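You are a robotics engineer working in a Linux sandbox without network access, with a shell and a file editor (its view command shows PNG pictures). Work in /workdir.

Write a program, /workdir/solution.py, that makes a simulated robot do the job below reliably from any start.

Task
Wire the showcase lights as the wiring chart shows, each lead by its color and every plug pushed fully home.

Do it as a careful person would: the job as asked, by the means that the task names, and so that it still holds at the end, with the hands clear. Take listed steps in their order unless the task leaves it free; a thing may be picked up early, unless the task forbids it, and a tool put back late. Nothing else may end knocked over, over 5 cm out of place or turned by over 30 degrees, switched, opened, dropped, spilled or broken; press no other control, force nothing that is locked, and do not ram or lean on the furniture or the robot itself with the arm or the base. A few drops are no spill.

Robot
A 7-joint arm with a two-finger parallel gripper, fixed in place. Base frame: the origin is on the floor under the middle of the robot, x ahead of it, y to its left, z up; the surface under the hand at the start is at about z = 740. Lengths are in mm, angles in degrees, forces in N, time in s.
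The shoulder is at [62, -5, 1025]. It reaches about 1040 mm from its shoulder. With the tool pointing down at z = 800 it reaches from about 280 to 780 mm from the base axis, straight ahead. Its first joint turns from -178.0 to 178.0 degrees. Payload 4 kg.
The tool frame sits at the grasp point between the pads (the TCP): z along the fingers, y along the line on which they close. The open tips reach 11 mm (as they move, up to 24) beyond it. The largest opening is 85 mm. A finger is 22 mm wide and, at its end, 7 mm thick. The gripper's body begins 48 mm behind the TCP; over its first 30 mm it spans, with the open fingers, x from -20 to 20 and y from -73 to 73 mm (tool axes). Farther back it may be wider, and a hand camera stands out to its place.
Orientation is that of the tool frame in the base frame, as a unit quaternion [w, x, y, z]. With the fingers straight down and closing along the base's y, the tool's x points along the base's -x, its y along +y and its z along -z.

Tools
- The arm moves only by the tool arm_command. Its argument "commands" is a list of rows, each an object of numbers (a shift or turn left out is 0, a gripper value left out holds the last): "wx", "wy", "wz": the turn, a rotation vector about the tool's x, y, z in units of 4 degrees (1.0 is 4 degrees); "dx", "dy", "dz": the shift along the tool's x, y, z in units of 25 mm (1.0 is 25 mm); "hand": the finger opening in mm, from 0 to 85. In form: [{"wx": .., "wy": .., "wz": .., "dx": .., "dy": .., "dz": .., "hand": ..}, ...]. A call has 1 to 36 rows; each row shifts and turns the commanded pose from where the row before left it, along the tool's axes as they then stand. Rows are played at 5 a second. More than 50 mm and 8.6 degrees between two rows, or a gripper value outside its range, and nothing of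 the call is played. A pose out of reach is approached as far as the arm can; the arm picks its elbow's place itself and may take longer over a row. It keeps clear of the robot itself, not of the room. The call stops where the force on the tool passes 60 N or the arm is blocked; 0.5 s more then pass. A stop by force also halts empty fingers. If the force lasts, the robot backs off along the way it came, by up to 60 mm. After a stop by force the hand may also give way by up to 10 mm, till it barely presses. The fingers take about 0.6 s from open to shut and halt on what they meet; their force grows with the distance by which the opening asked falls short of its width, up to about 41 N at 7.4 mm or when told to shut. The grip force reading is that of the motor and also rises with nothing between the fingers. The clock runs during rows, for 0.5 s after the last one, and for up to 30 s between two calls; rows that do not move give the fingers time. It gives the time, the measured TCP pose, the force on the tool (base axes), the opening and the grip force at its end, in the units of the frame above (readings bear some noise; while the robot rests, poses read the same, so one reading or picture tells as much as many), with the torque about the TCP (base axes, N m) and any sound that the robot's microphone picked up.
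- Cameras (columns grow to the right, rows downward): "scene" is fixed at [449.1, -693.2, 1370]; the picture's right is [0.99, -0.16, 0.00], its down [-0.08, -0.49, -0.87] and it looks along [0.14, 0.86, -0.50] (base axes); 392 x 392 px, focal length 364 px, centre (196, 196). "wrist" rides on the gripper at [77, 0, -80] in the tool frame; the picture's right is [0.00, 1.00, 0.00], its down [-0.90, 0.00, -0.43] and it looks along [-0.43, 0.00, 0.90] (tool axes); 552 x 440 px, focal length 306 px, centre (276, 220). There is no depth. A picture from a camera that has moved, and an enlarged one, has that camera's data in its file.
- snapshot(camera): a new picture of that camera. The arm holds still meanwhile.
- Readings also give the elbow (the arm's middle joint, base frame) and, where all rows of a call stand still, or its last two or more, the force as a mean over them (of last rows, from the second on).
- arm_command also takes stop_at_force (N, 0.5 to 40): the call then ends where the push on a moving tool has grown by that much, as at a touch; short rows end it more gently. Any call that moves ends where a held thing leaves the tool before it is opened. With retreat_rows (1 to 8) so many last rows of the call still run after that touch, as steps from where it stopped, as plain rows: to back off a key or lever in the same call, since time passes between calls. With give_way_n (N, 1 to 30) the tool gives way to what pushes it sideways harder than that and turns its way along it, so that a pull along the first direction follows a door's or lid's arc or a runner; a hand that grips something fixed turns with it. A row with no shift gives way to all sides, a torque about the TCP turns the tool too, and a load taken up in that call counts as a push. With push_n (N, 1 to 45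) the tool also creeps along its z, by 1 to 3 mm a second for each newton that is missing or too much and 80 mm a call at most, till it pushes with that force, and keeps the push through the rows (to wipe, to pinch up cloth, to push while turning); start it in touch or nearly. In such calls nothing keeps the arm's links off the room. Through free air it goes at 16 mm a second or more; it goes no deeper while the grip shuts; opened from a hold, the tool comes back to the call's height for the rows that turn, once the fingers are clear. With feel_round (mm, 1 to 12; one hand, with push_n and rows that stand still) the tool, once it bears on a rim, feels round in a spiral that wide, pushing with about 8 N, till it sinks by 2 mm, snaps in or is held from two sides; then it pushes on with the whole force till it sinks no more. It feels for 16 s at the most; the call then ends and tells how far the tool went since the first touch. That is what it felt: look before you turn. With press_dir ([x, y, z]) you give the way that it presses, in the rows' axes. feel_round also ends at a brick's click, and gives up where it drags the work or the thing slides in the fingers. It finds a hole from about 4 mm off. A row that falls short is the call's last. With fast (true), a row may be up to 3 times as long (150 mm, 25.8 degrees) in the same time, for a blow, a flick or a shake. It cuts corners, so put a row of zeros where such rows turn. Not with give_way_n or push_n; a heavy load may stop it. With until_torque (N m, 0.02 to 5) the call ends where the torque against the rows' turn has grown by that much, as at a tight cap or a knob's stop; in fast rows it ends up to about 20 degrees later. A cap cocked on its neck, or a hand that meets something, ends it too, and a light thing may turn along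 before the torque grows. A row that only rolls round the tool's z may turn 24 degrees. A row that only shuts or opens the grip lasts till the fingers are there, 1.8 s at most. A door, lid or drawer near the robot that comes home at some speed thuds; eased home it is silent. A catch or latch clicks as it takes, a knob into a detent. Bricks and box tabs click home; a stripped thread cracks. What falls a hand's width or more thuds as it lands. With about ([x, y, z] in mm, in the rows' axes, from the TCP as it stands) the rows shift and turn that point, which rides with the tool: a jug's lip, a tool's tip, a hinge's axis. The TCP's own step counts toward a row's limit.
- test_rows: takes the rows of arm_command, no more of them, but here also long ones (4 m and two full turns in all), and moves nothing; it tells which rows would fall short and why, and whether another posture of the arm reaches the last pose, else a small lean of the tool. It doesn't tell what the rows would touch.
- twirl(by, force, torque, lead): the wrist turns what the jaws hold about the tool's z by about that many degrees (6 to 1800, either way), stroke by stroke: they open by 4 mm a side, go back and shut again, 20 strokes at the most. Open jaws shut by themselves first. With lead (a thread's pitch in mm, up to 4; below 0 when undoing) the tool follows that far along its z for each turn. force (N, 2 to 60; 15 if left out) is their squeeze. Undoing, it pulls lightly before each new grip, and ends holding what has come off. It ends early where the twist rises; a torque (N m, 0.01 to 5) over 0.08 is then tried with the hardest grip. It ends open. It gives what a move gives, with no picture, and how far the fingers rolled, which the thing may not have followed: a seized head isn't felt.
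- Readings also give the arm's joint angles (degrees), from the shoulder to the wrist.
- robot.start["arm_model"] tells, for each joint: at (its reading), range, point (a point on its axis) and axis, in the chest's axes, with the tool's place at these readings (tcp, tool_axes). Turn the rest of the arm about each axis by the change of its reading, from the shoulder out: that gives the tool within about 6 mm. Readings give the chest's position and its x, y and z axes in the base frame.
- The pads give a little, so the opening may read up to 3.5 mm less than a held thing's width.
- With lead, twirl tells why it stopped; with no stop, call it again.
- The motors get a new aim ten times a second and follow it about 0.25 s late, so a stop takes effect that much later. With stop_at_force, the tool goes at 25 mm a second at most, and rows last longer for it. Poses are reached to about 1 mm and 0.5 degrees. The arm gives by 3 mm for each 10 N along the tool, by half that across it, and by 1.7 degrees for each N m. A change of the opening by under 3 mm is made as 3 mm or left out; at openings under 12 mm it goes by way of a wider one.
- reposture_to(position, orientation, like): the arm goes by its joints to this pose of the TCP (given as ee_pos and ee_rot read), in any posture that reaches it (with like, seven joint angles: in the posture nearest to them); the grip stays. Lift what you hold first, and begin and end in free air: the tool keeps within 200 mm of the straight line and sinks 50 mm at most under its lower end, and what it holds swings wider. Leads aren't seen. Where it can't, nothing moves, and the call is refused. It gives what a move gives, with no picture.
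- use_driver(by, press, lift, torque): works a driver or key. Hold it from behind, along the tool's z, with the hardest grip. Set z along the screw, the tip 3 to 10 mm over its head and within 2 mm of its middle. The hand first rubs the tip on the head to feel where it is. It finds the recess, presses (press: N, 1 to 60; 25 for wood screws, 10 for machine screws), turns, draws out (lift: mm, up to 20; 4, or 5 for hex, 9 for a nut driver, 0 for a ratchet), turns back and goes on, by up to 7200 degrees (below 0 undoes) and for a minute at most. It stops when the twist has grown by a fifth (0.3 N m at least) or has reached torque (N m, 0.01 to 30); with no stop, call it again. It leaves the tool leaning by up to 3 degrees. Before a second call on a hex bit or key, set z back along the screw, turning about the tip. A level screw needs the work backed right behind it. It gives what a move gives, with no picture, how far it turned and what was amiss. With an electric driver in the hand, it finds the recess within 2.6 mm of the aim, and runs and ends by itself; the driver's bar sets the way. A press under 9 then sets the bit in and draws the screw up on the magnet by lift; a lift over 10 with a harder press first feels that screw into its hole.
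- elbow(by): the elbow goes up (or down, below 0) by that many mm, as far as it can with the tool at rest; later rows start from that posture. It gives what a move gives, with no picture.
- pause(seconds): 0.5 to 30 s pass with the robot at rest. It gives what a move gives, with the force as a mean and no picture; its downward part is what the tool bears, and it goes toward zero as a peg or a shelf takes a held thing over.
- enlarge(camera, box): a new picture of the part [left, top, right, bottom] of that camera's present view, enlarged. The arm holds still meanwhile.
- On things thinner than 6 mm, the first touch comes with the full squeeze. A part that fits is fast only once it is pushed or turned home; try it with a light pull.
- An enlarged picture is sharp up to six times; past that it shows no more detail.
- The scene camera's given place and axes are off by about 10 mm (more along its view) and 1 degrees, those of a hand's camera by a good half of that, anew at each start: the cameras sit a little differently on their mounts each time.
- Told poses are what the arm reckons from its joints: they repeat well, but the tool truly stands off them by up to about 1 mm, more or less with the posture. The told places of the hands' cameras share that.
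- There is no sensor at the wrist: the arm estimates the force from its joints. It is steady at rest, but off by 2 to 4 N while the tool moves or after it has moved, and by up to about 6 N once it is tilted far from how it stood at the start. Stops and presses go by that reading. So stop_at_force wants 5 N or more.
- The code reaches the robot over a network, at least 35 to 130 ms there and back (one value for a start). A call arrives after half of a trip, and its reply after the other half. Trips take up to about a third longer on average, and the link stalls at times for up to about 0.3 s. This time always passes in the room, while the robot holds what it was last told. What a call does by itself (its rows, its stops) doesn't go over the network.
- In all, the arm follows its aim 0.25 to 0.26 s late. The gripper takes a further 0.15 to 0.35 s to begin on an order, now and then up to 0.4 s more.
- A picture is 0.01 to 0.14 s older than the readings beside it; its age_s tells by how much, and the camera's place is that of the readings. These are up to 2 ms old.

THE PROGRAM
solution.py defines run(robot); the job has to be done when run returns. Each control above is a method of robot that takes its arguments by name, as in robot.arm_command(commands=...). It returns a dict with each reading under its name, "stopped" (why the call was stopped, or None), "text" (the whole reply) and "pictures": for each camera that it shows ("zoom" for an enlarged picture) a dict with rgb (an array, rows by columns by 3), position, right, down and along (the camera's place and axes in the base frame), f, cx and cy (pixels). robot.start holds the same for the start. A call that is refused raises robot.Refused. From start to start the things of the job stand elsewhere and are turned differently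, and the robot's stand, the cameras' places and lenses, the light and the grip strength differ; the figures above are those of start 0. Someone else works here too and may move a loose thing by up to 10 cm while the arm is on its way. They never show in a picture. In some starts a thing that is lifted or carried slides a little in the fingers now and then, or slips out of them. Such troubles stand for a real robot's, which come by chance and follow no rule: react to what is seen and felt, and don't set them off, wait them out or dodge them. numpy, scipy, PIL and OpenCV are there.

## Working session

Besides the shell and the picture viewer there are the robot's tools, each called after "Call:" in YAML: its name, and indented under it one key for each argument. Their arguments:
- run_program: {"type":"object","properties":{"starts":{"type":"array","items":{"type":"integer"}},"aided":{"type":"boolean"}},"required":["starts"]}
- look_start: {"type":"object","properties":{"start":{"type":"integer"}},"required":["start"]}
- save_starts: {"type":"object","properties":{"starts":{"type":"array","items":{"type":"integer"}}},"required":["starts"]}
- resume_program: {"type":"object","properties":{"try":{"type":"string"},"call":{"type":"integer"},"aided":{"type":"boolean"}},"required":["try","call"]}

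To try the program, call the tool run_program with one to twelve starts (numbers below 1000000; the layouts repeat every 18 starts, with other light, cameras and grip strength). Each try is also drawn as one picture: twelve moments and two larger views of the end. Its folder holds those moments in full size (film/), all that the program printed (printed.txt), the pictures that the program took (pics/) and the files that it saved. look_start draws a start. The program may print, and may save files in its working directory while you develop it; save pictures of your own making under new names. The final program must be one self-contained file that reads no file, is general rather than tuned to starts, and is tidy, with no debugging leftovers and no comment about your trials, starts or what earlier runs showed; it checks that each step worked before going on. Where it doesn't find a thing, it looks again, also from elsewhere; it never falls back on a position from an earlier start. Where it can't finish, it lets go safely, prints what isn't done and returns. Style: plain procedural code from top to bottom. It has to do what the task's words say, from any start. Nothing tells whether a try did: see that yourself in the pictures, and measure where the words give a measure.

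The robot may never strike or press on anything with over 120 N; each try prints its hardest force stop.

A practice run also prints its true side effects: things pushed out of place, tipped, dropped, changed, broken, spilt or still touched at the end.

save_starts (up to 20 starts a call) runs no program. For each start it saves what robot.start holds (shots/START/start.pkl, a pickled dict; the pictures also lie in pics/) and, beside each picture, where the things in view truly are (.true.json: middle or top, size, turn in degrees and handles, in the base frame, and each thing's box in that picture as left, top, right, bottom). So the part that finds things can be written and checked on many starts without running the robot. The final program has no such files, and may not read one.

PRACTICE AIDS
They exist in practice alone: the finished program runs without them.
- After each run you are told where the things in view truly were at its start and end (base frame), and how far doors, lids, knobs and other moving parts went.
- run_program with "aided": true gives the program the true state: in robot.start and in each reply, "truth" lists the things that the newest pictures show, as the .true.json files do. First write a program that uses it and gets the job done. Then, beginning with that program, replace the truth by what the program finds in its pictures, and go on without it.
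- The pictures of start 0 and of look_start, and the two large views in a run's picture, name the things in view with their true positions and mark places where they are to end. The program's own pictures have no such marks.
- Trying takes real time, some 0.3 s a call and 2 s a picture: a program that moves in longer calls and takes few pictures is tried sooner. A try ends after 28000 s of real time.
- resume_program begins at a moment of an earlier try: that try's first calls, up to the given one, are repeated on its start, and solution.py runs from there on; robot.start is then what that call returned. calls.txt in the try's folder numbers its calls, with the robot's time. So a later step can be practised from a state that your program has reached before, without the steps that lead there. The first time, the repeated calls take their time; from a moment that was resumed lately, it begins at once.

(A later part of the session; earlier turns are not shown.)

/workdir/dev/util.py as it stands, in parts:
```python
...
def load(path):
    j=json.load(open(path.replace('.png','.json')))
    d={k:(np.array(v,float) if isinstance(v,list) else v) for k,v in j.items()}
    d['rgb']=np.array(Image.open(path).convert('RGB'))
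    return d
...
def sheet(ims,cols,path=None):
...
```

View /workdir/view/a.png

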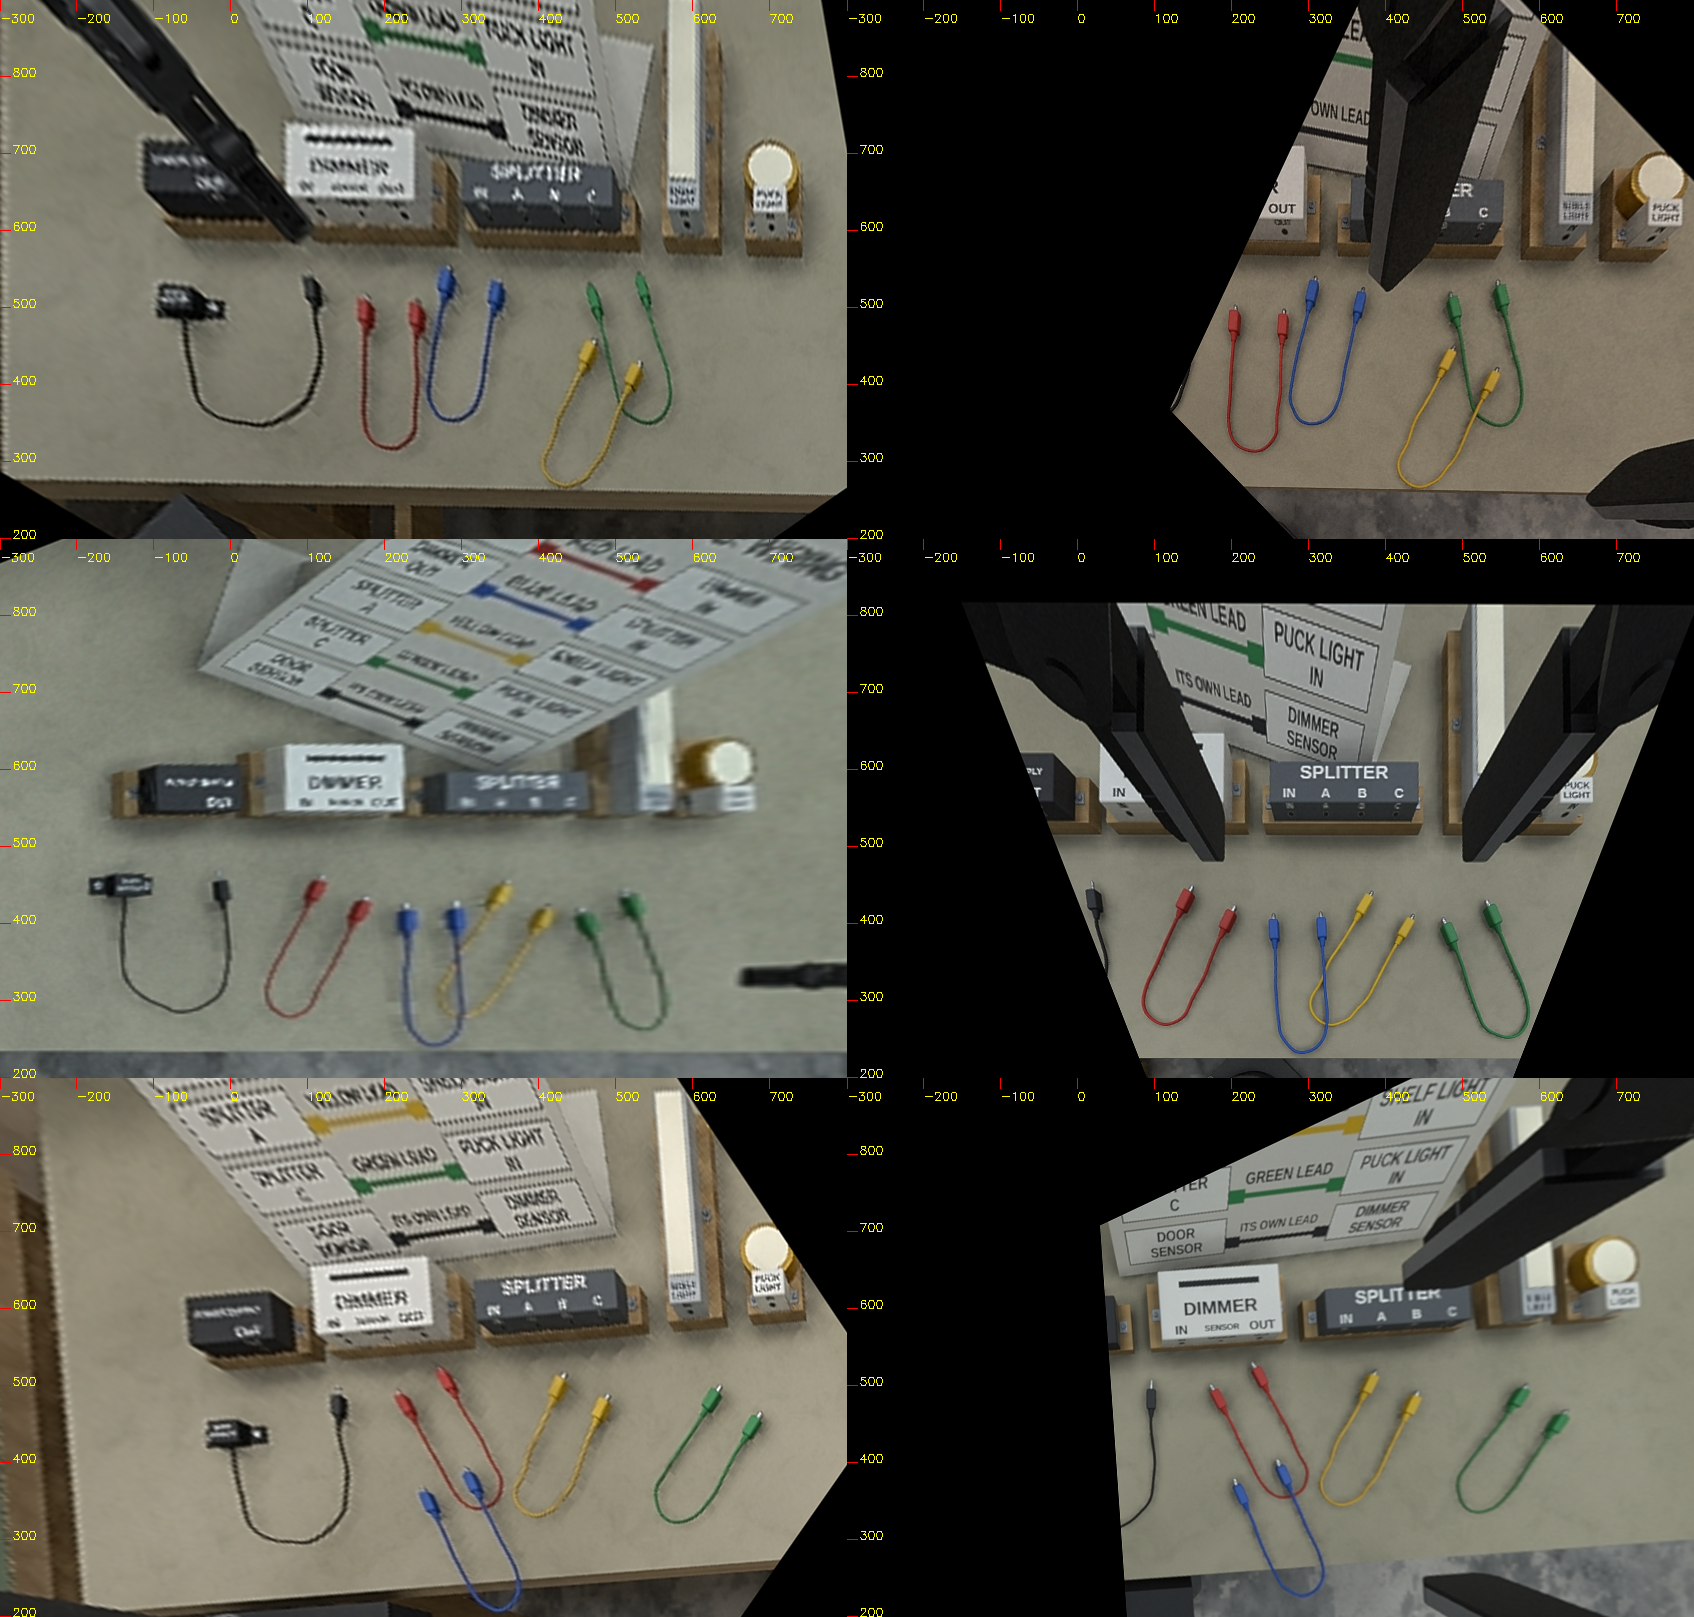

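```bash
cd /workdir; cat > dev/mot.py <<'EOF'
import numpy as np
from scipy.spatial.transform import Rotation as Rot
def rot_of(r):
    w,x,y,z=r['ee_rot']; return Rot.from_quat([x,y,z,w]).as_matrix()
def tool_R(head,pitch=0,roll=0):
    D=np.diag([-1.,1,-1])
    return Rot.from_euler('z',head,degrees=True).as_matrix()@Rot.from_euler('x',roll,degrees=True).as_matrix()@Rot.from_euler('y',-pitch,degrees=True).as_matrix()@D
def rows_to(p0,R0,p1,R1,step=30,turn=7,hand=None):
    w=Rot.from_matrix(R0.T@R1).as_rotvec()
    n=int(max(1,np.ceil(np.linalg.norm(p1-p0)/step),np.ceil(np.degrees(np.linalg.norm(w))/turn)))
    rows=[];R=R0
    for i in range(n):
        d=R.T@(p1-p0)/n/25; a=np.degrees(w)/n/4
        row=dict(dx=d[0],dy=d[1],dz=d[2],wx=a[0],wy=a[1],wz=a[2])
        if hand is not None: row['hand']=hand
        rows.append({k:float(v) for k,v in row.items()}); R=R@Rot.from_rotvec(w/n).as_matrix()
    return rows
class Arm:
    def __init__(s,robot): s.robot=robot; s.r=robot.start
    def go(s,p,R,hand=None,step=30,**kw):
        p=np.array(p,float)
        rows=rows_to(np.array(s.r['ee_pos']),rot_of(s.r),p,R,step=step,hand=hand)
        for i in range(0,len(rows),36):
            s.r=s.robot.arm_command(commands=rows[i:i+36],**kw)
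        e=Rot.from_matrix(R.T@rot_of(s.r)).as_rotvec()
        print('go',p.round(1),'err',(np.array(s.r['ee_pos'])-p).round(1),np.degrees(e).round(2),s.r['stopped'],'F',s.r['ft_force'],'w',s.r['width'],'J',s.r['joint angles'],'t',s.r['clock'],list(s.r.get('pictures',{})))
        return s.r
EOF
cat > solution.py <<'EOF'
import sys,os
sys.path.insert(0,'/workdir/dev')
print(os.getcwd())
from mot import *
def run(robot):
    print(os.getcwd(),os.listdir('.'))
    a=Arm(robot)
    r=robot.enlarge(camera='scene',box=[10,90,160,240]); print(r['text'])
    r=a.go([430,-330,900],tool_R(0,0)); print(r['text'])
    r=robot.snapshot(camera='wrist'); print(r['text'])
    for y in (-330,-100,0):
        a.go([450,y,870],tool_R(0,25))
        robot.snapshot(camera='wrist')
        a.go([500,y,810],tool_R(0,15))
        robot.snapshot(camera='wrist')
        robot.enlarge(camera='wrist',box=[176,200,376,400])
        a.go([450,y,870],tool_R(0,25))
    for y in (-510,-610):
        a.go([450,y,870],tool_R(0,25))
        robot.snapshot(camera='wrist')
        a.go([500,y,810],tool_R(0,15))
        robot.snapshot(camera='wrist')
        robot.enlarge(camera='wrist',box=[176,200,376,400])
        a.go([450,y,870],tool_R(0,25))
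    a.go([445,-127,870],tool_R(-25,0))
    a.go([445,-127,800],tool_R(-25,0),hand=40)
    robot.snapshot(camera='wrist')
    robot.enlarge(camera='wrist',box=[176,150,376,350])
    a.go([445,-127,870],tool_R(-25,0),hand=13)
    a.go([450,-330,870],tool_R(0,0))
    a.go([510,-330,810],tool_R(0,0))
    robot.snapshot(camera='wrist')
    a.go([450,-330,900],tool_R(0,0))
EOF
```

```text
(no output)
```

Call:
run_program:
  starts: [5]
  aided: true

```text
start 5: the program ran to its end; ended at 39 s after 42 calls; force stops 0; side effects: none; picture: runs/003_start5/film.png
truly, at the start (base frame, mm): red lead middle [341.0, -113.0, 744.0]; red plug middle [445.0, -127.0, 746.0], turned -115.0 degrees; red plug middle [418.0, -185.0, 746.0], turned -115.0 degrees; blue lead middle [307.0, -284.0, 745.0]; blue plug middle [405.0, -247.0, 746.0], turned -87.0 degrees; blue plug middle [408.0, -312.0, 746.0], turned -87.0 degrees; yellow lead middle [338.0, -347.0, 744.0]; yellow plug middle [439.0, -369.0, 746.0], turned -120.0 degrees; yellow plug middle [408.0, -425.0, 746.0], turned -120.0 degrees; green lead middle [322.0, -552.0, 744.0]; green plug middle [401.0, -484.0, 746.0], turned -67.0 degrees; green plug middle [426.0, -544.0, 746.0], turned -67.0 degrees; sensor lead middle [346.0, 56.0, 743.0]; black plug middle [447.0, -3.0, 746.0], turned -82.0 degrees
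truly, at the end (base frame, mm): red lead middle [341.0, -113.0, 744.0]; red plug middle [445.0, -127.0, 746.0], turned -115.0 degrees; red plug middle [418.0, -185.0, 746.0], turned -115.0 degrees; blue lead middle [307.0, -284.0, 745.0]; blue plug middle [405.0, -247.0, 746.0], turned -87.0 degrees; blue plug middle [408.0, -312.0, 746.0], turned -87.0 degrees; yellow lead middle [338.0, -347.0, 744.0]; yellow plug middle [439.0, -369.0, 746.0], turned -120.0 degrees; yellow plug middle [408.0, -425.0, 746.0], turned -120.0 degrees; green lead middle [322.0, -552.0, 744.0]; green plug middle [401.0, -484.0, 746.0], turned -67.0 degrees; green plug middle [426.0, -544.0, 746.0], turned -67.0 degrees; sensor lead middle [346.0, 56.0, 743.0]; black plug middle [447.0, -3.0, 746.0], turned -82.0 degrees; wiring chart middle [759.0, -206.0, 873.0], turned -110.0 degrees
3 J [-14.2, 31.6, 2.4, 119.3, -21.1, 15.5, -144.0] t 9.0 []
go [ 450. -100.  870.] err [0.  0.8 0.9] [0.5  0.04 0.12] None F [1.5, -0.9, -2.5] w 85.3 J [-33.9, 18.3, -16.1, 133.4, -27.7, 5.8, -133.6] t 10.2 []
go [450.   0. 870.] err [-0.3 -0.1  0.8] [-0.36  0.18 -0.04] None F [0.4, 0.9, -0.3] w 85.3 J [2.5, 15.6, 3.8, 136.8, -32.1, 3.2, -147.3] t 11.6 []
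go [500.   0. 810.] err [ 0.9 -0.8 -0.4] [ 0.14 -0.06  0.21] None F [1.7, 0.2, -0.6] w 85.3 J [9.2, 30.8, 12.7, 122.1, -27.8, 14.1, -153.1] t 12.8 []
go [450.   0. 870.] err [-0.6  0.3  0.9] [-0.14 -0.29 -0.09] None F [0.0, -0.9, -0.9] w 85.3 J [2.0, 15.5, 2.9, 137.3, -31.5, 2.2, -148.1] t 14.0 []
go [ 450. -510.  870.] err [-0.2 -1.4 -1.3] [-0.25 -0.07 -0.06] None F [1.1, 1.4, -1.1] w 85.3 J [-70.0, 47.7, -12.8, 74.5, -17.3, 48.1, -107.2] t 18.1 []
go [ 500. -510.  810.] err [-0.3 -1.   0.9] [ 0.1   0.3  -0.13] None F [0.3, -1.1, -1.3] w 85.3 J [-56.3, 56.1, -3.4, 62.5, -11.3, 53.2, -119.1] t 19.3 []
go [ 450. -510.  870.] err [ 0.6  2.  -0.6] [0.19 0.04 0.31] None F [0.0, 0.9, 0.9] w 85.3 J [-69.9, 47.1, -13.2, 75.5, -16.8, 47.1, -108.1] t 20.7 []
go [ 450. -610.  870.] err [-0.6 -0.4 -0.4] [-0.16  0.04 -0.2 ] None F [3.6, 0.0, -1.2] w 85.3 J [-70.4, 60.0, -9.7, 46.5, -15.9, 64.6, -107.8] t 22.2 []
go [ 500. -610.  810.] err [1.  0.3 0.4] [ 0.37 -0.17  0.18] None F [1.4, -1.0, -0.1] w 85.3 J [-60.0, 70.7, -2.5, 29.5, -11.0, 72.0, -118.1] t 23.6 []
go [ 450. -610.  870.] err [ 0.8 -0.5 -0.6] [-0.25  0.04 -0.06] None F [-0.8, -0.4, -1.0] w 85.3 J [-70.8, 60.3, -11.0, 46.2, -14.8, 64.6, -108.5] t 24.8 []
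go [ 445. -127.  870.] err [-1.6 -0.6  0.2] [ 0.09 -0.14 -0.18] None F [-0.2, -1.4, 0.2] w 85.3 J [0.6, 26.9, 26.3, 110.5, -16.0, 46.0, -170.4] t 28.8 []
go [ 445. -127.  800.] err [0.1 0.4 0.9] [-0.09  0.14 -0.18] None F [1.2, -0.5, 0.8] w 40.7 J [1.3, 36.0, 28.2, 113.8, -27.6, 37.0, -160.0] t 30.4 []
go [ 445. -127.  870.] err [ 0.8 -0.8  0.1] [-0.11  0.02  0.41] None F [0.0, 0.9, -1.1] w 13.0 J [6.9, 28.9, 35.8, 110.1, -22.4, 48.1, -164.6] t 31.8 []
go [ 450. -330.  870.] err [ 0.3  1.4 -0.1] [ 0.23  0.   -0.11] None F [1.4, 0.6, -1.8] w 13.0 J [-22.7, 38.9, 28.8, 89.1, -20.9, 57.3, -122.4] t 34.5 []
go [ 510. -330.  810.] err [-0.4 -0.1 -0.1] [ 0.23  0.   -0.11] None F [2.2, -0.4, 1.4] w 13.0 J [-22.5, 48.7, 25.3, 81.2, -22.9, 55.1, -126.6] t 36.4 []
go [ 450. -330.  900.] err [ 0.1 -0.7  0. ] [-0.34  0.11 -0.11] None F [1.5, 0.2, -0.5] w 13.0 J [-23.4, 36.8, 28.5, 86.2, -19.1, 62.1, -123.7] t 38.5 []
```

```bash
cd /workdir; head -60 runs/003_start5/printed.txt | cut -c1-250; ls runs/003_start5 runs/003_start5/pics | head -80; head -20 runs/003_start5/calls.txt | cut -c1-200; cat runs/003_start5/pics/*zoom*.json | head -c 1500
```

```text
/workdir/runs/003_start5
/workdir/runs/003_start5 ['.link', 'solution.py', 'printed.txt', 'pics']
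2.61 times; it has an f, cx and cy of its own
go [ 430. -330.  900.] err [ 0.3 -0.2 -0.5] [-0.11  0.   -0.11] None F [1.4, 0.7, 0.6] w 85.3 J [-41.4, 33.2, 0.7, 89.0, -0.5, 57.8, -137.7] t 1.6 []
clock: 1.6
ee_pos: [430.3, -330.2, 899.5]
ee_rot: [0.0, -0.001, 1.0, 0.001]
ft_force: [1.4, 0.7, 0.6]
moment: [-0.12, 0.12, -0.02]
width: 85.3
finger_force: 0.0
joint angles: [-41.4, 33.2, 0.7, 89.0, -0.5, 57.8, -137.7]
elbow: [229.0, -157.1, 1377.0]
joints allow a turn about the tool's z of: [90.0, -360.0]
chest position: [-0.1, -0.0, 1024.8]
chest axes: [[1.0, 0.0, 0.0], [0.0, 1.0, 0.0], [0.0, 0.0, 1.0]]
taken
go [ 450. -330.  870.] err [ 0.  -0.4  1.1] [ 0.11  0.4  -0.02] None F [-0.1, 0.7, -0.6] w 85.3 J [-64.8, 32.0, -18.5, 107.7, -20.2, 26.9, -112.8] t 3.0 []
go [ 500. -330.  810.] err [ 0.7  0.3 -0.5] [-0.1  -0.17  0.13] None F [-0.1, 1.7, 1.1] w 85.3 J [-45.7, 41.4, -4.6, 96.6, -13.8, 31.6, -126.5] t 4.3 []
go [ 450. -330.  870.] err [-0.9  0.2  0.4] [ 0.36 -0.07  0.04] None F [2.1, 1.2, -1.3] w 85.3 J [-65.4, 31.9, -19.1, 108.5, -20.8, 25.8, -112.1] t 5.7 []
go [ 450. -100.  870.] err [-0.5 -0.3  1.3] [-0.25 -0.07 -0.06] None F [0.5, -0.8, -2.9] w 85.3 J [-35.6, 18.4, -17.0, 133.3, -32.4, 6.4, -127.9] t 7.8 []
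go [ 500. -100.  810.] err [ 0.4 -0.3 -0.8] [-0.14 -0.06 -0.21] None F [0.5, 0.1, -1.5] w 85.3 J [-14.2, 31.6, 2.4, 119.3, -21.1, 15.5, -144.0] t 9.0 []
go [ 450. -100.  870.] err [0.  0.8 0.9] [0.5  0.04 0.12] None F [1.5, -0.9, -2.5] w 85.3 J [-33.9, 18.3, -16.1, 133.4, -27.7, 5.8, -133.6] t 10.2 []
go [450.   0. 870.] err [-0.3 -0.1  0.8] [-0.36  0.18 -0.04] None F [0.4, 0.9, -0.3] w 85.3 J [2.5, 15.6, 3.8, 136.8, -32.1, 3.2, -147.3] t 11.6 []
go [500.   0. 810.] err [ 0.9 -0.8 -0.4] [ 0.14 -0.06  0.21] None F [1.7, 0.2, -0.6] w 85.3 J [9.2, 30.8, 12.7, 122.1, -27.8, 14.1, -153.1] t 12.8 []
go [450.   0. 870.] err [-0.6  0.3  0.9] [-0.14 -0.29 -0.09] None F [0.0, -0.9, -0.9] w 85.3 J [2.0, 15.5, 2.9, 137.3, -31.5, 2.2, -148.1] t 14.0 []
go [ 450. -510.  870.] err [-0.2 -1.4 -1.3] [-0.25 -0.07 -0.06] None F [1.1, 1.4, -1.1] w 85.3 J [-70.0, 47.7, -12.8, 74.5, -17.3, 48.1, -107.2] t 18.1 []
go [ 500. -510.  810.] err [-0.3 -1.   0.9] [ 0.1   0.3  -0.13] None F [0.3, -1.1, -1.3] w 85.3 J [-56.3, 56.1, -3.4, 62.5, -11.3, 53.2, -119.1] t 19.3 []
go [ 450. -510.  870.] err [ 0.6  2.  -0.6] [0.19 0.04 0.31] None F [0.0, 0.9, 0.9] w 85.3 J [-69.9, 47.1, -13.2, 75.5, -16.8, 47.1, -108.1] t 20.7 []
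go [ 450. -610.  870.] err [-0.6 -0.4 -0.4] [-0.16  0.04 -0.2 ] None F [3.6, 0.0, -1.2] w 85.3 J [-70.4, 60.0, -9.7, 46.5, -15.9, 64.6, -107.8] t 22.2 []
go [ 500. -610.  810.] err [1.  0.3 0.4] [ 0.37 -0.17  0.18] None F [1.4, -1.0, -0.1] w 85.3 J [-60.0, 70.7, -2.5, 29.5, -11.0, 72.0, -118.1] t 23.6 []
go [ 450. -610.  870.] err [ 0.8 -0.5 -0.6] [-0.25  0.04 -0.06] None F [-0.8, -0.4, -1.0] w 85.3 J [-70.8, 60.3, -11.0, 46.2, -14.8, 64.6, -108.5] t 24.8 []
go [ 445. -127.  870.] err [-1.6 -0.6  0.2] [ 0.09 -0.14 -0.18] None F [-0.2, -1.4, 0.2] w 85.3 J [0.6, 26.9, 26.3, 110.5, -16.0, 46.0, -170.4] t 28.8 []
go [ 445. -127.  800.] err [0.1 0.4 0.9] [-0.09  0.14 -0.18] None F [1.2, -0.5, 0.8] w 40.7 J [1.3, 36.0, 28.2, 113.8, -27.6, 37.0, -160.0] t 30.4 []
go [ 445. -127.  870.] err [ 0.8 -0.8  0.1] [-0.11  0.02  0.41] None F [0.0, 0.9, -1.1] w 13.0 J [6.9, 28.9, 35.8, 110.1, -22.4, 48.1, -164.6] t 31.8 []
go [ 450. -330.  870.] err [ 0.3  1.4 -0.1] [ 0.23  0.   -0.11] None F [1.4, 0.6, -1.8] w 13.0 J [-22.7, 38.9, 28.8, 89.1, -20.9, 57.3, -122.4] t 34.5 []
go [ 510. -330.  810.] err [-0.4 -0.1 -0.1] [ 0.23  0.   -0.11] None F [2.2, -0.4, 1.4] w 13.0 J [-22.5, 48.7, 25.3, 81.2, -22.9, 55.1, -126.6] t 36.4 []
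go [ 450. -330.  900.] err [ 0.1 -0.7  0. ] [-0.34  0.11 -0.11] None F [1.5, 0.2, -0.5] w 13.0 J [-23.4, 36.8, 28.5, 86.2, -19.1, 62.1, -123.7] t 38.5 []
runs/003_start5:
calls.txt
film
film.png
pics
printed.txt
solution.py

runs/003_start5/pics:
000_scene.json
000_scene.png
000_wrist.json
000_wrist.png
001_zoom.json
001_zoom.png
003_wrist.json
003_wrist.png
005_wrist.json
005_wrist.png
007_wrist.json
007_wrist.png
008_zoom.json
008_zoom.png
012_wrist.json
012_wrist.png
014_wrist.json
014_wrist.png
015_zoom.json
015_zoom.png
019_wrist.json
019_wrist.png
021_wrist.json
021_wrist.png
022_zoom.json
022_zoom.png
026_wrist.json
026_wrist.png
028_wrist.json
028_wrist.png
029_zoom.json
029_zoom.png
032_wrist.json
032_wrist.png
035_wrist.json
035_wrist.png
036_zoom.json
036_zoom.png
041_wrist.json
041_wrist.png
042_zoom.json
042_zoom.png
047_wrist.json
047_wrist.png
1 0.0 s enlarge
2 1.6 s arm_command
3 1.6 s snapshot
4 3.0 s arm_command
5 3.0 s snapshot
6 4.3 s arm_command
7 4.3 s snapshot
8 4.4 s enlarge
9 5.7 s arm_command
10 7.8 s arm_command
11 7.9 s snapshot
12 9.0 s arm_command
13 9.1 s snapshot
14 9.1 s enlarge
15 10.2 s arm_command
16 11.6 s arm_command
17 11.6 s snapshot
18 12.8 s arm_command
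19 12.8 s snapshot
20 12.8 s enlarge
{"position": [300.3, 1135.8, 1817.9], "right": [-0.9957, -0.0926, 0.0], "down": [-0.0566, 0.6091, -0.7911], "along": [0.0732, -0.7877, -0.6117], "f": 1407.3, "cx": 486.1, "cy": 277.0, "age_s": 0.027}{"position": [404.4, -329.2, 868.7], "right": [0.0036, 1.0, 0.0019], "down": [0.7583, -0.004, 0.6519], "along": [0.6519, -0.0009, -0.7583], "f": 672.8, "cx": 276.0, "cy": 44.0, "age_s": 0.028}{"position": [404.3, -100.3, 868.3], "right": [-0.0029, 1.0, 0.003], "down": [0.7597, 0.0003, 0.6503], "along": [0.6502, 0.0042, -0.7597], "f": 672.8, "cx": 276.0, "cy": 44.0, "age_s": 0.026}{"position": [404.9, 0.4, 868.8], "right": [0.0051, 1.0, -0.0004], "down": [0.7595, -0.0036, 0.6505], "along": [0.6505, -0.0037, -0.7595], "f": 672.8, "cx": 276.0, "cy": 44.0, "age_s": 0.033}{"position": [404.8, -509.5, 870.2], "right": [0.0001, 1.0, -0.001], "down": [0.764, 0.0006, 0.6452], "along": [0.6452, -0.0009, -0.764], "f": 672.8, "cx": 276.0, "cy": 44.0, "age_s": 0.03}{"position": [405.1, -608.3, 869.0], "right": [0.0059, 1.0, -0.0038], "down": [0.7583, -0.0021, 0.652], "along": [0.6519, -0.0068, -0.7583], "f": 672.8, "cx": 276.0, "cy": 44.0, "age_s": 0.049}{"position": [375.0, -93.9, 883.0], "right": [0.4215, 0.9069, 0.0028], "down": [0.8193, -0.3821, 0.4274], "along": [0.3887, -0.1779, -0.904], "f": 672.8, "cx": 276.0, "cy": 154.0, "age_s": 0.029}
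```

```bash
cd /workdir; python3 -c "
import sys,glob; sys.path.insert(0,'dev')
from util import *
f=sorted(glob.glob('runs/003_start5/pics/*.png'))[2:]
print(f)
sheet([load(x)['rgb'] for x in f[:12]],3,'view/a.png')
sheet([load(x)['rgb'] for x in f[12:]],3,'view/b.png')
"
```

```text
['runs/003_start5/pics/001_zoom.png', 'runs/003_start5/pics/003_wrist.png', 'runs/003_start5/pics/005_wrist.png', 'runs/003_start5/pics/007_wrist.png', 'runs/003_start5/pics/008_zoom.png', 'runs/003_start5/pics/012_wrist.png', 'runs/003_start5/pics/014_wrist.png', 'runs/003_start5/pics/015_zoom.png', 'runs/003_start5/pics/019_wrist.png', 'runs/003_start5/pics/021_wrist.png', 'runs/003_start5/pics/022_zoom.png', 'runs/003_start5/pics/026_wrist.png', 'runs/003_start5/pics/028_wrist.png', 'runs/003_start5/pics/029_zoom.png', 'runs/003_start5/pics/032_wrist.png', 'runs/003_start5/pics/035_wrist.png', 'runs/003_start5/pics/036_zoom.png', 'runs/003_start5/pics/041_wrist.png', 'runs/003_start5/pics/042_zoom.png', 'runs/003_start5/pics/047_wrist.png']
```

View /workdir/view/a.png

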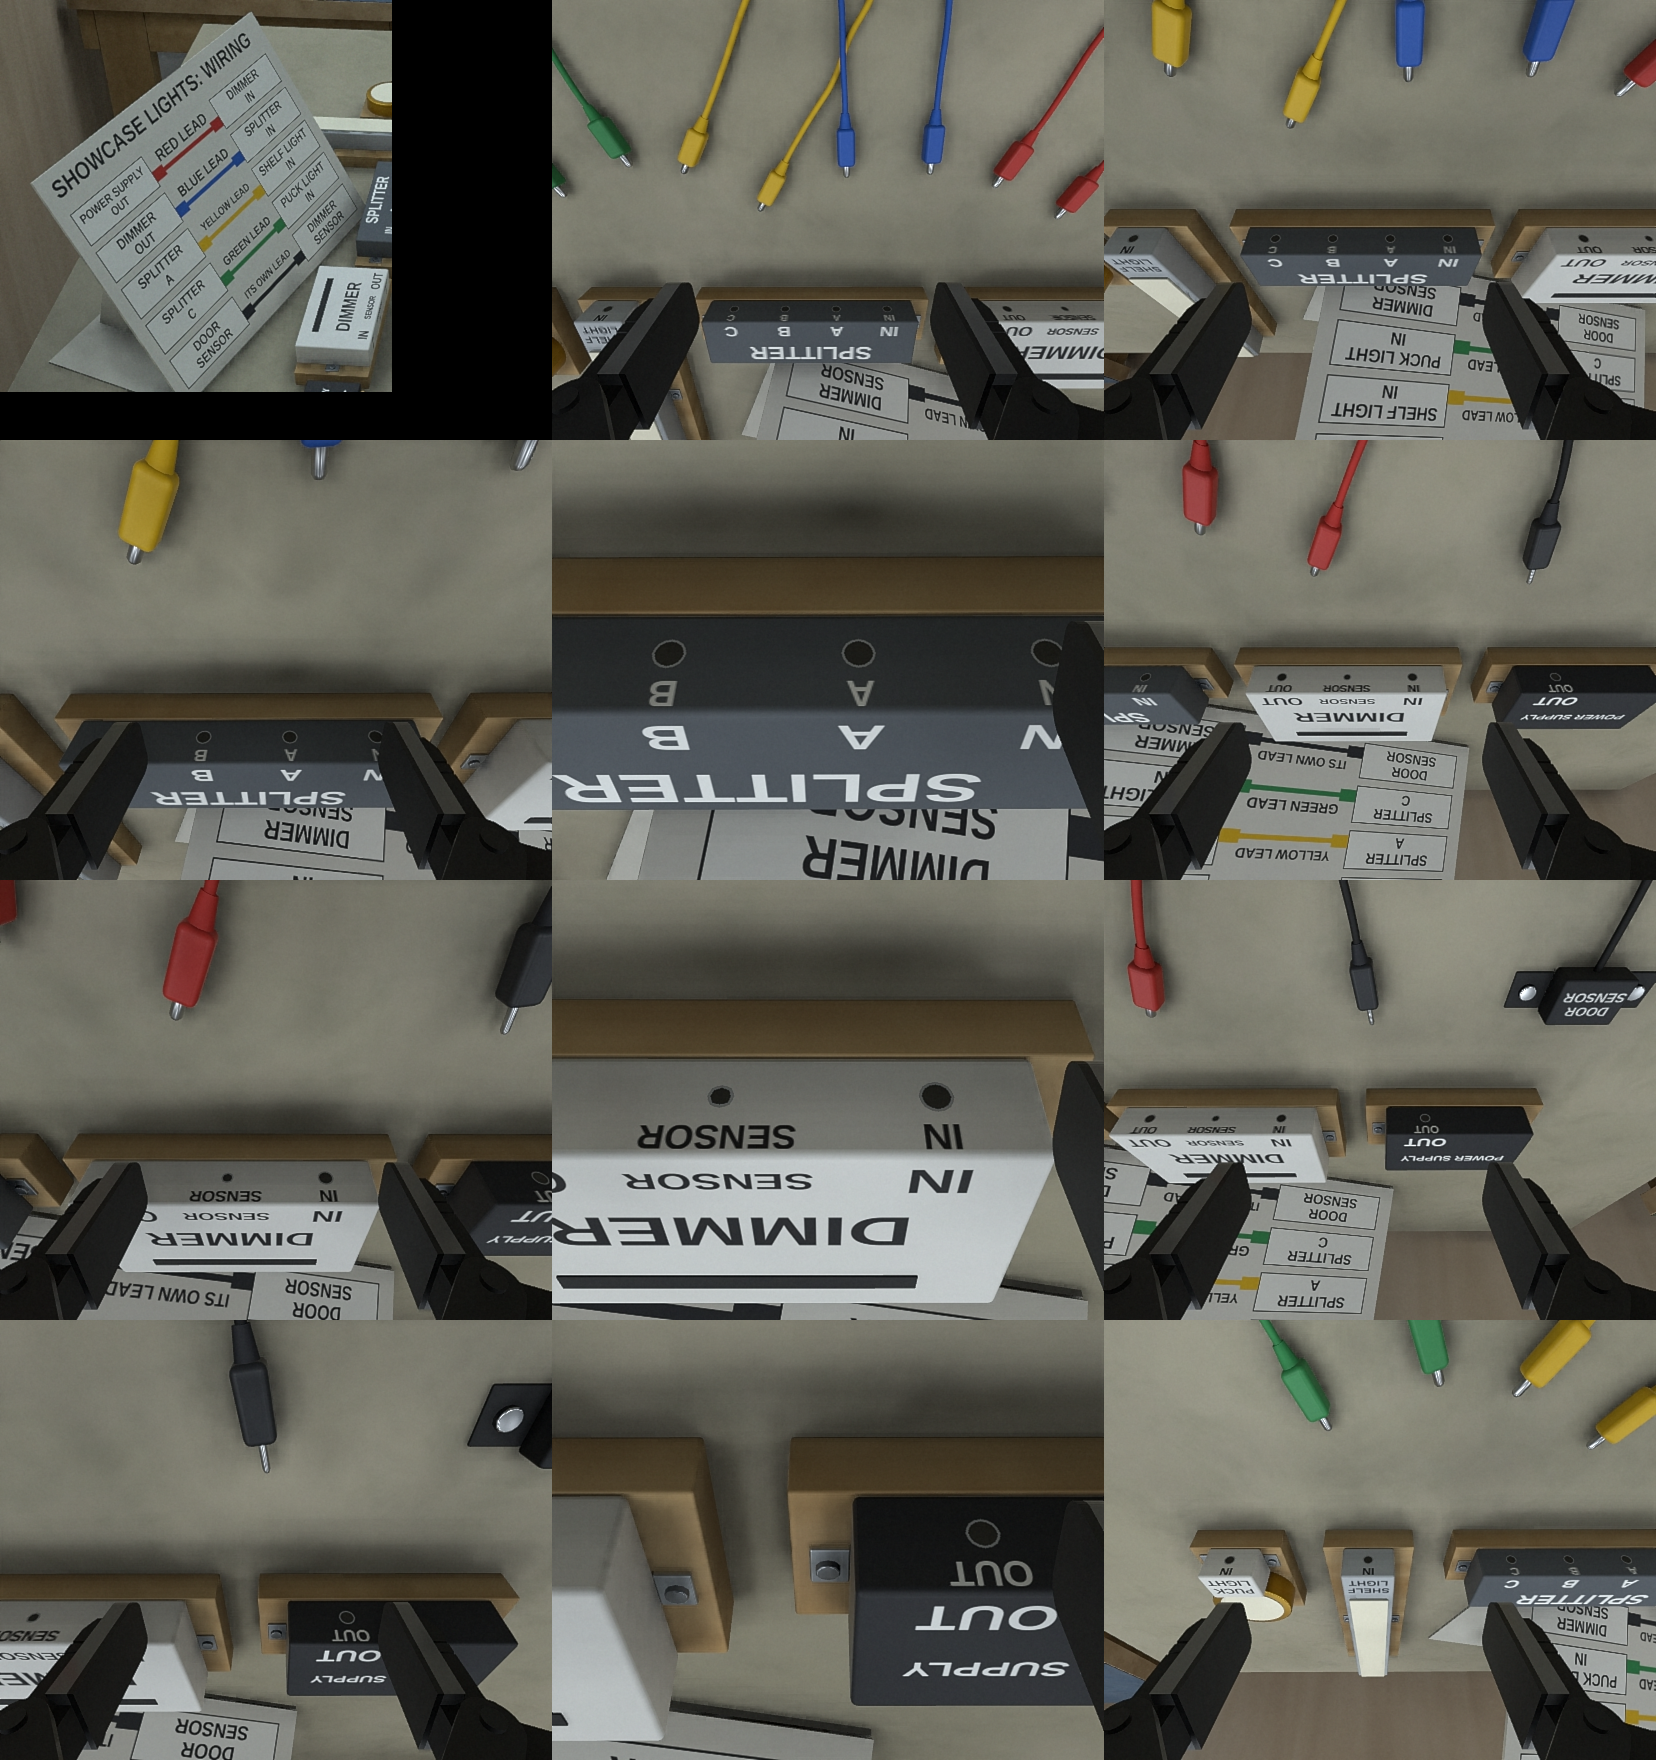

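View /workdir/view/b.png

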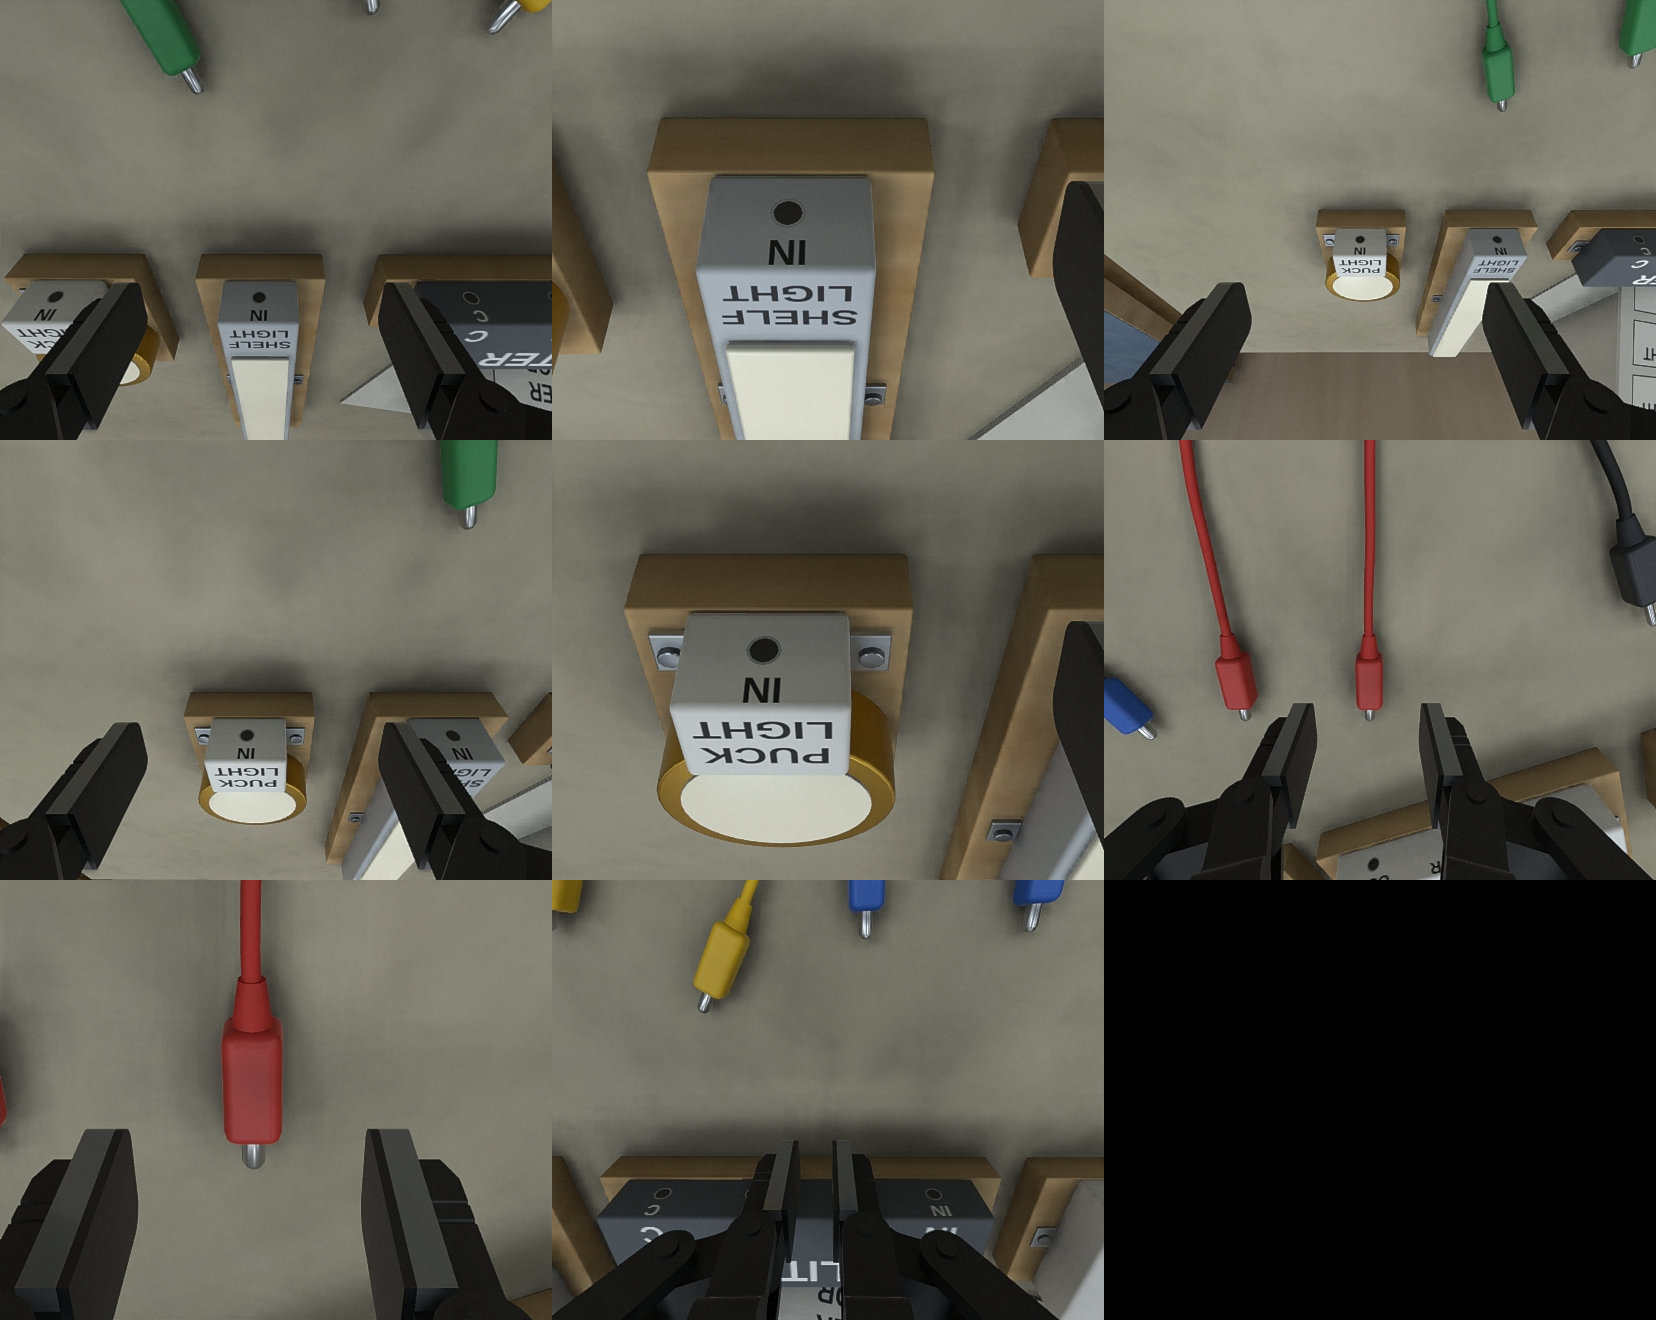

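```bash
cd /workdir; cat > solution.py <<'EOF'
import sys,os,pickle
sys.path.insert(0,'/workdir/dev')
from mot import *
def run(robot):
    a=Arm(robot)
    log=[]
    def snap(box=None):
        r=robot.snapshot(camera='wrist') if box is None else robot.enlarge(camera='wrist',box=box)
        r['_pose']=a.r
        log.append(r)
    a.go([350,-330,900],tool_R(0,0))
    a.go([400,-560,880],tool_R(0,0))
    a.go([380,-250,900],tool_R(0,0))
    a.go([350,-100,880],tool_R(25,0))
    for w in (85,60,40,26,13):
        a.go([400,120,880],tool_R(40,0),hand=w)
        robot.pause(seconds=0.5)
        snap()
        snap([276-w*1.6-70,220,276-w*1.6+70,360]); snap([276+w*1.6-70,220,276+w*1.6+70,360])
    a.go([400,0,880],tool_R(20,10),hand=85)
    for p,h,pi,ro in [([450,-50,870],0,25,0),([470,-100,840],20,20,0),([470,-200,840],0,20,15),([470,-250,860],30,10,0),([480,-340,830],0,20,0),([450,-330,870],-20,25,0),([450,-330,900],0,30,-20),([450,-400,860],35,25,0),([470,-450,840],0,25,0),([480,-560,830],0,25,-15),([460,-500,850],-30,25,0),([430,-560,900],20,25,0),([400,-330,950],0,25,0),([400,-150,950],0,25,0),([500,-100,820],0,15,0),([500,-30,820],0,15,0)]:
        a.go(p,tool_R(h,pi,ro))
        snap()
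    pickle.dump(log,open('log.pkl','wb'))
EOF
```

```text
(no output)
```

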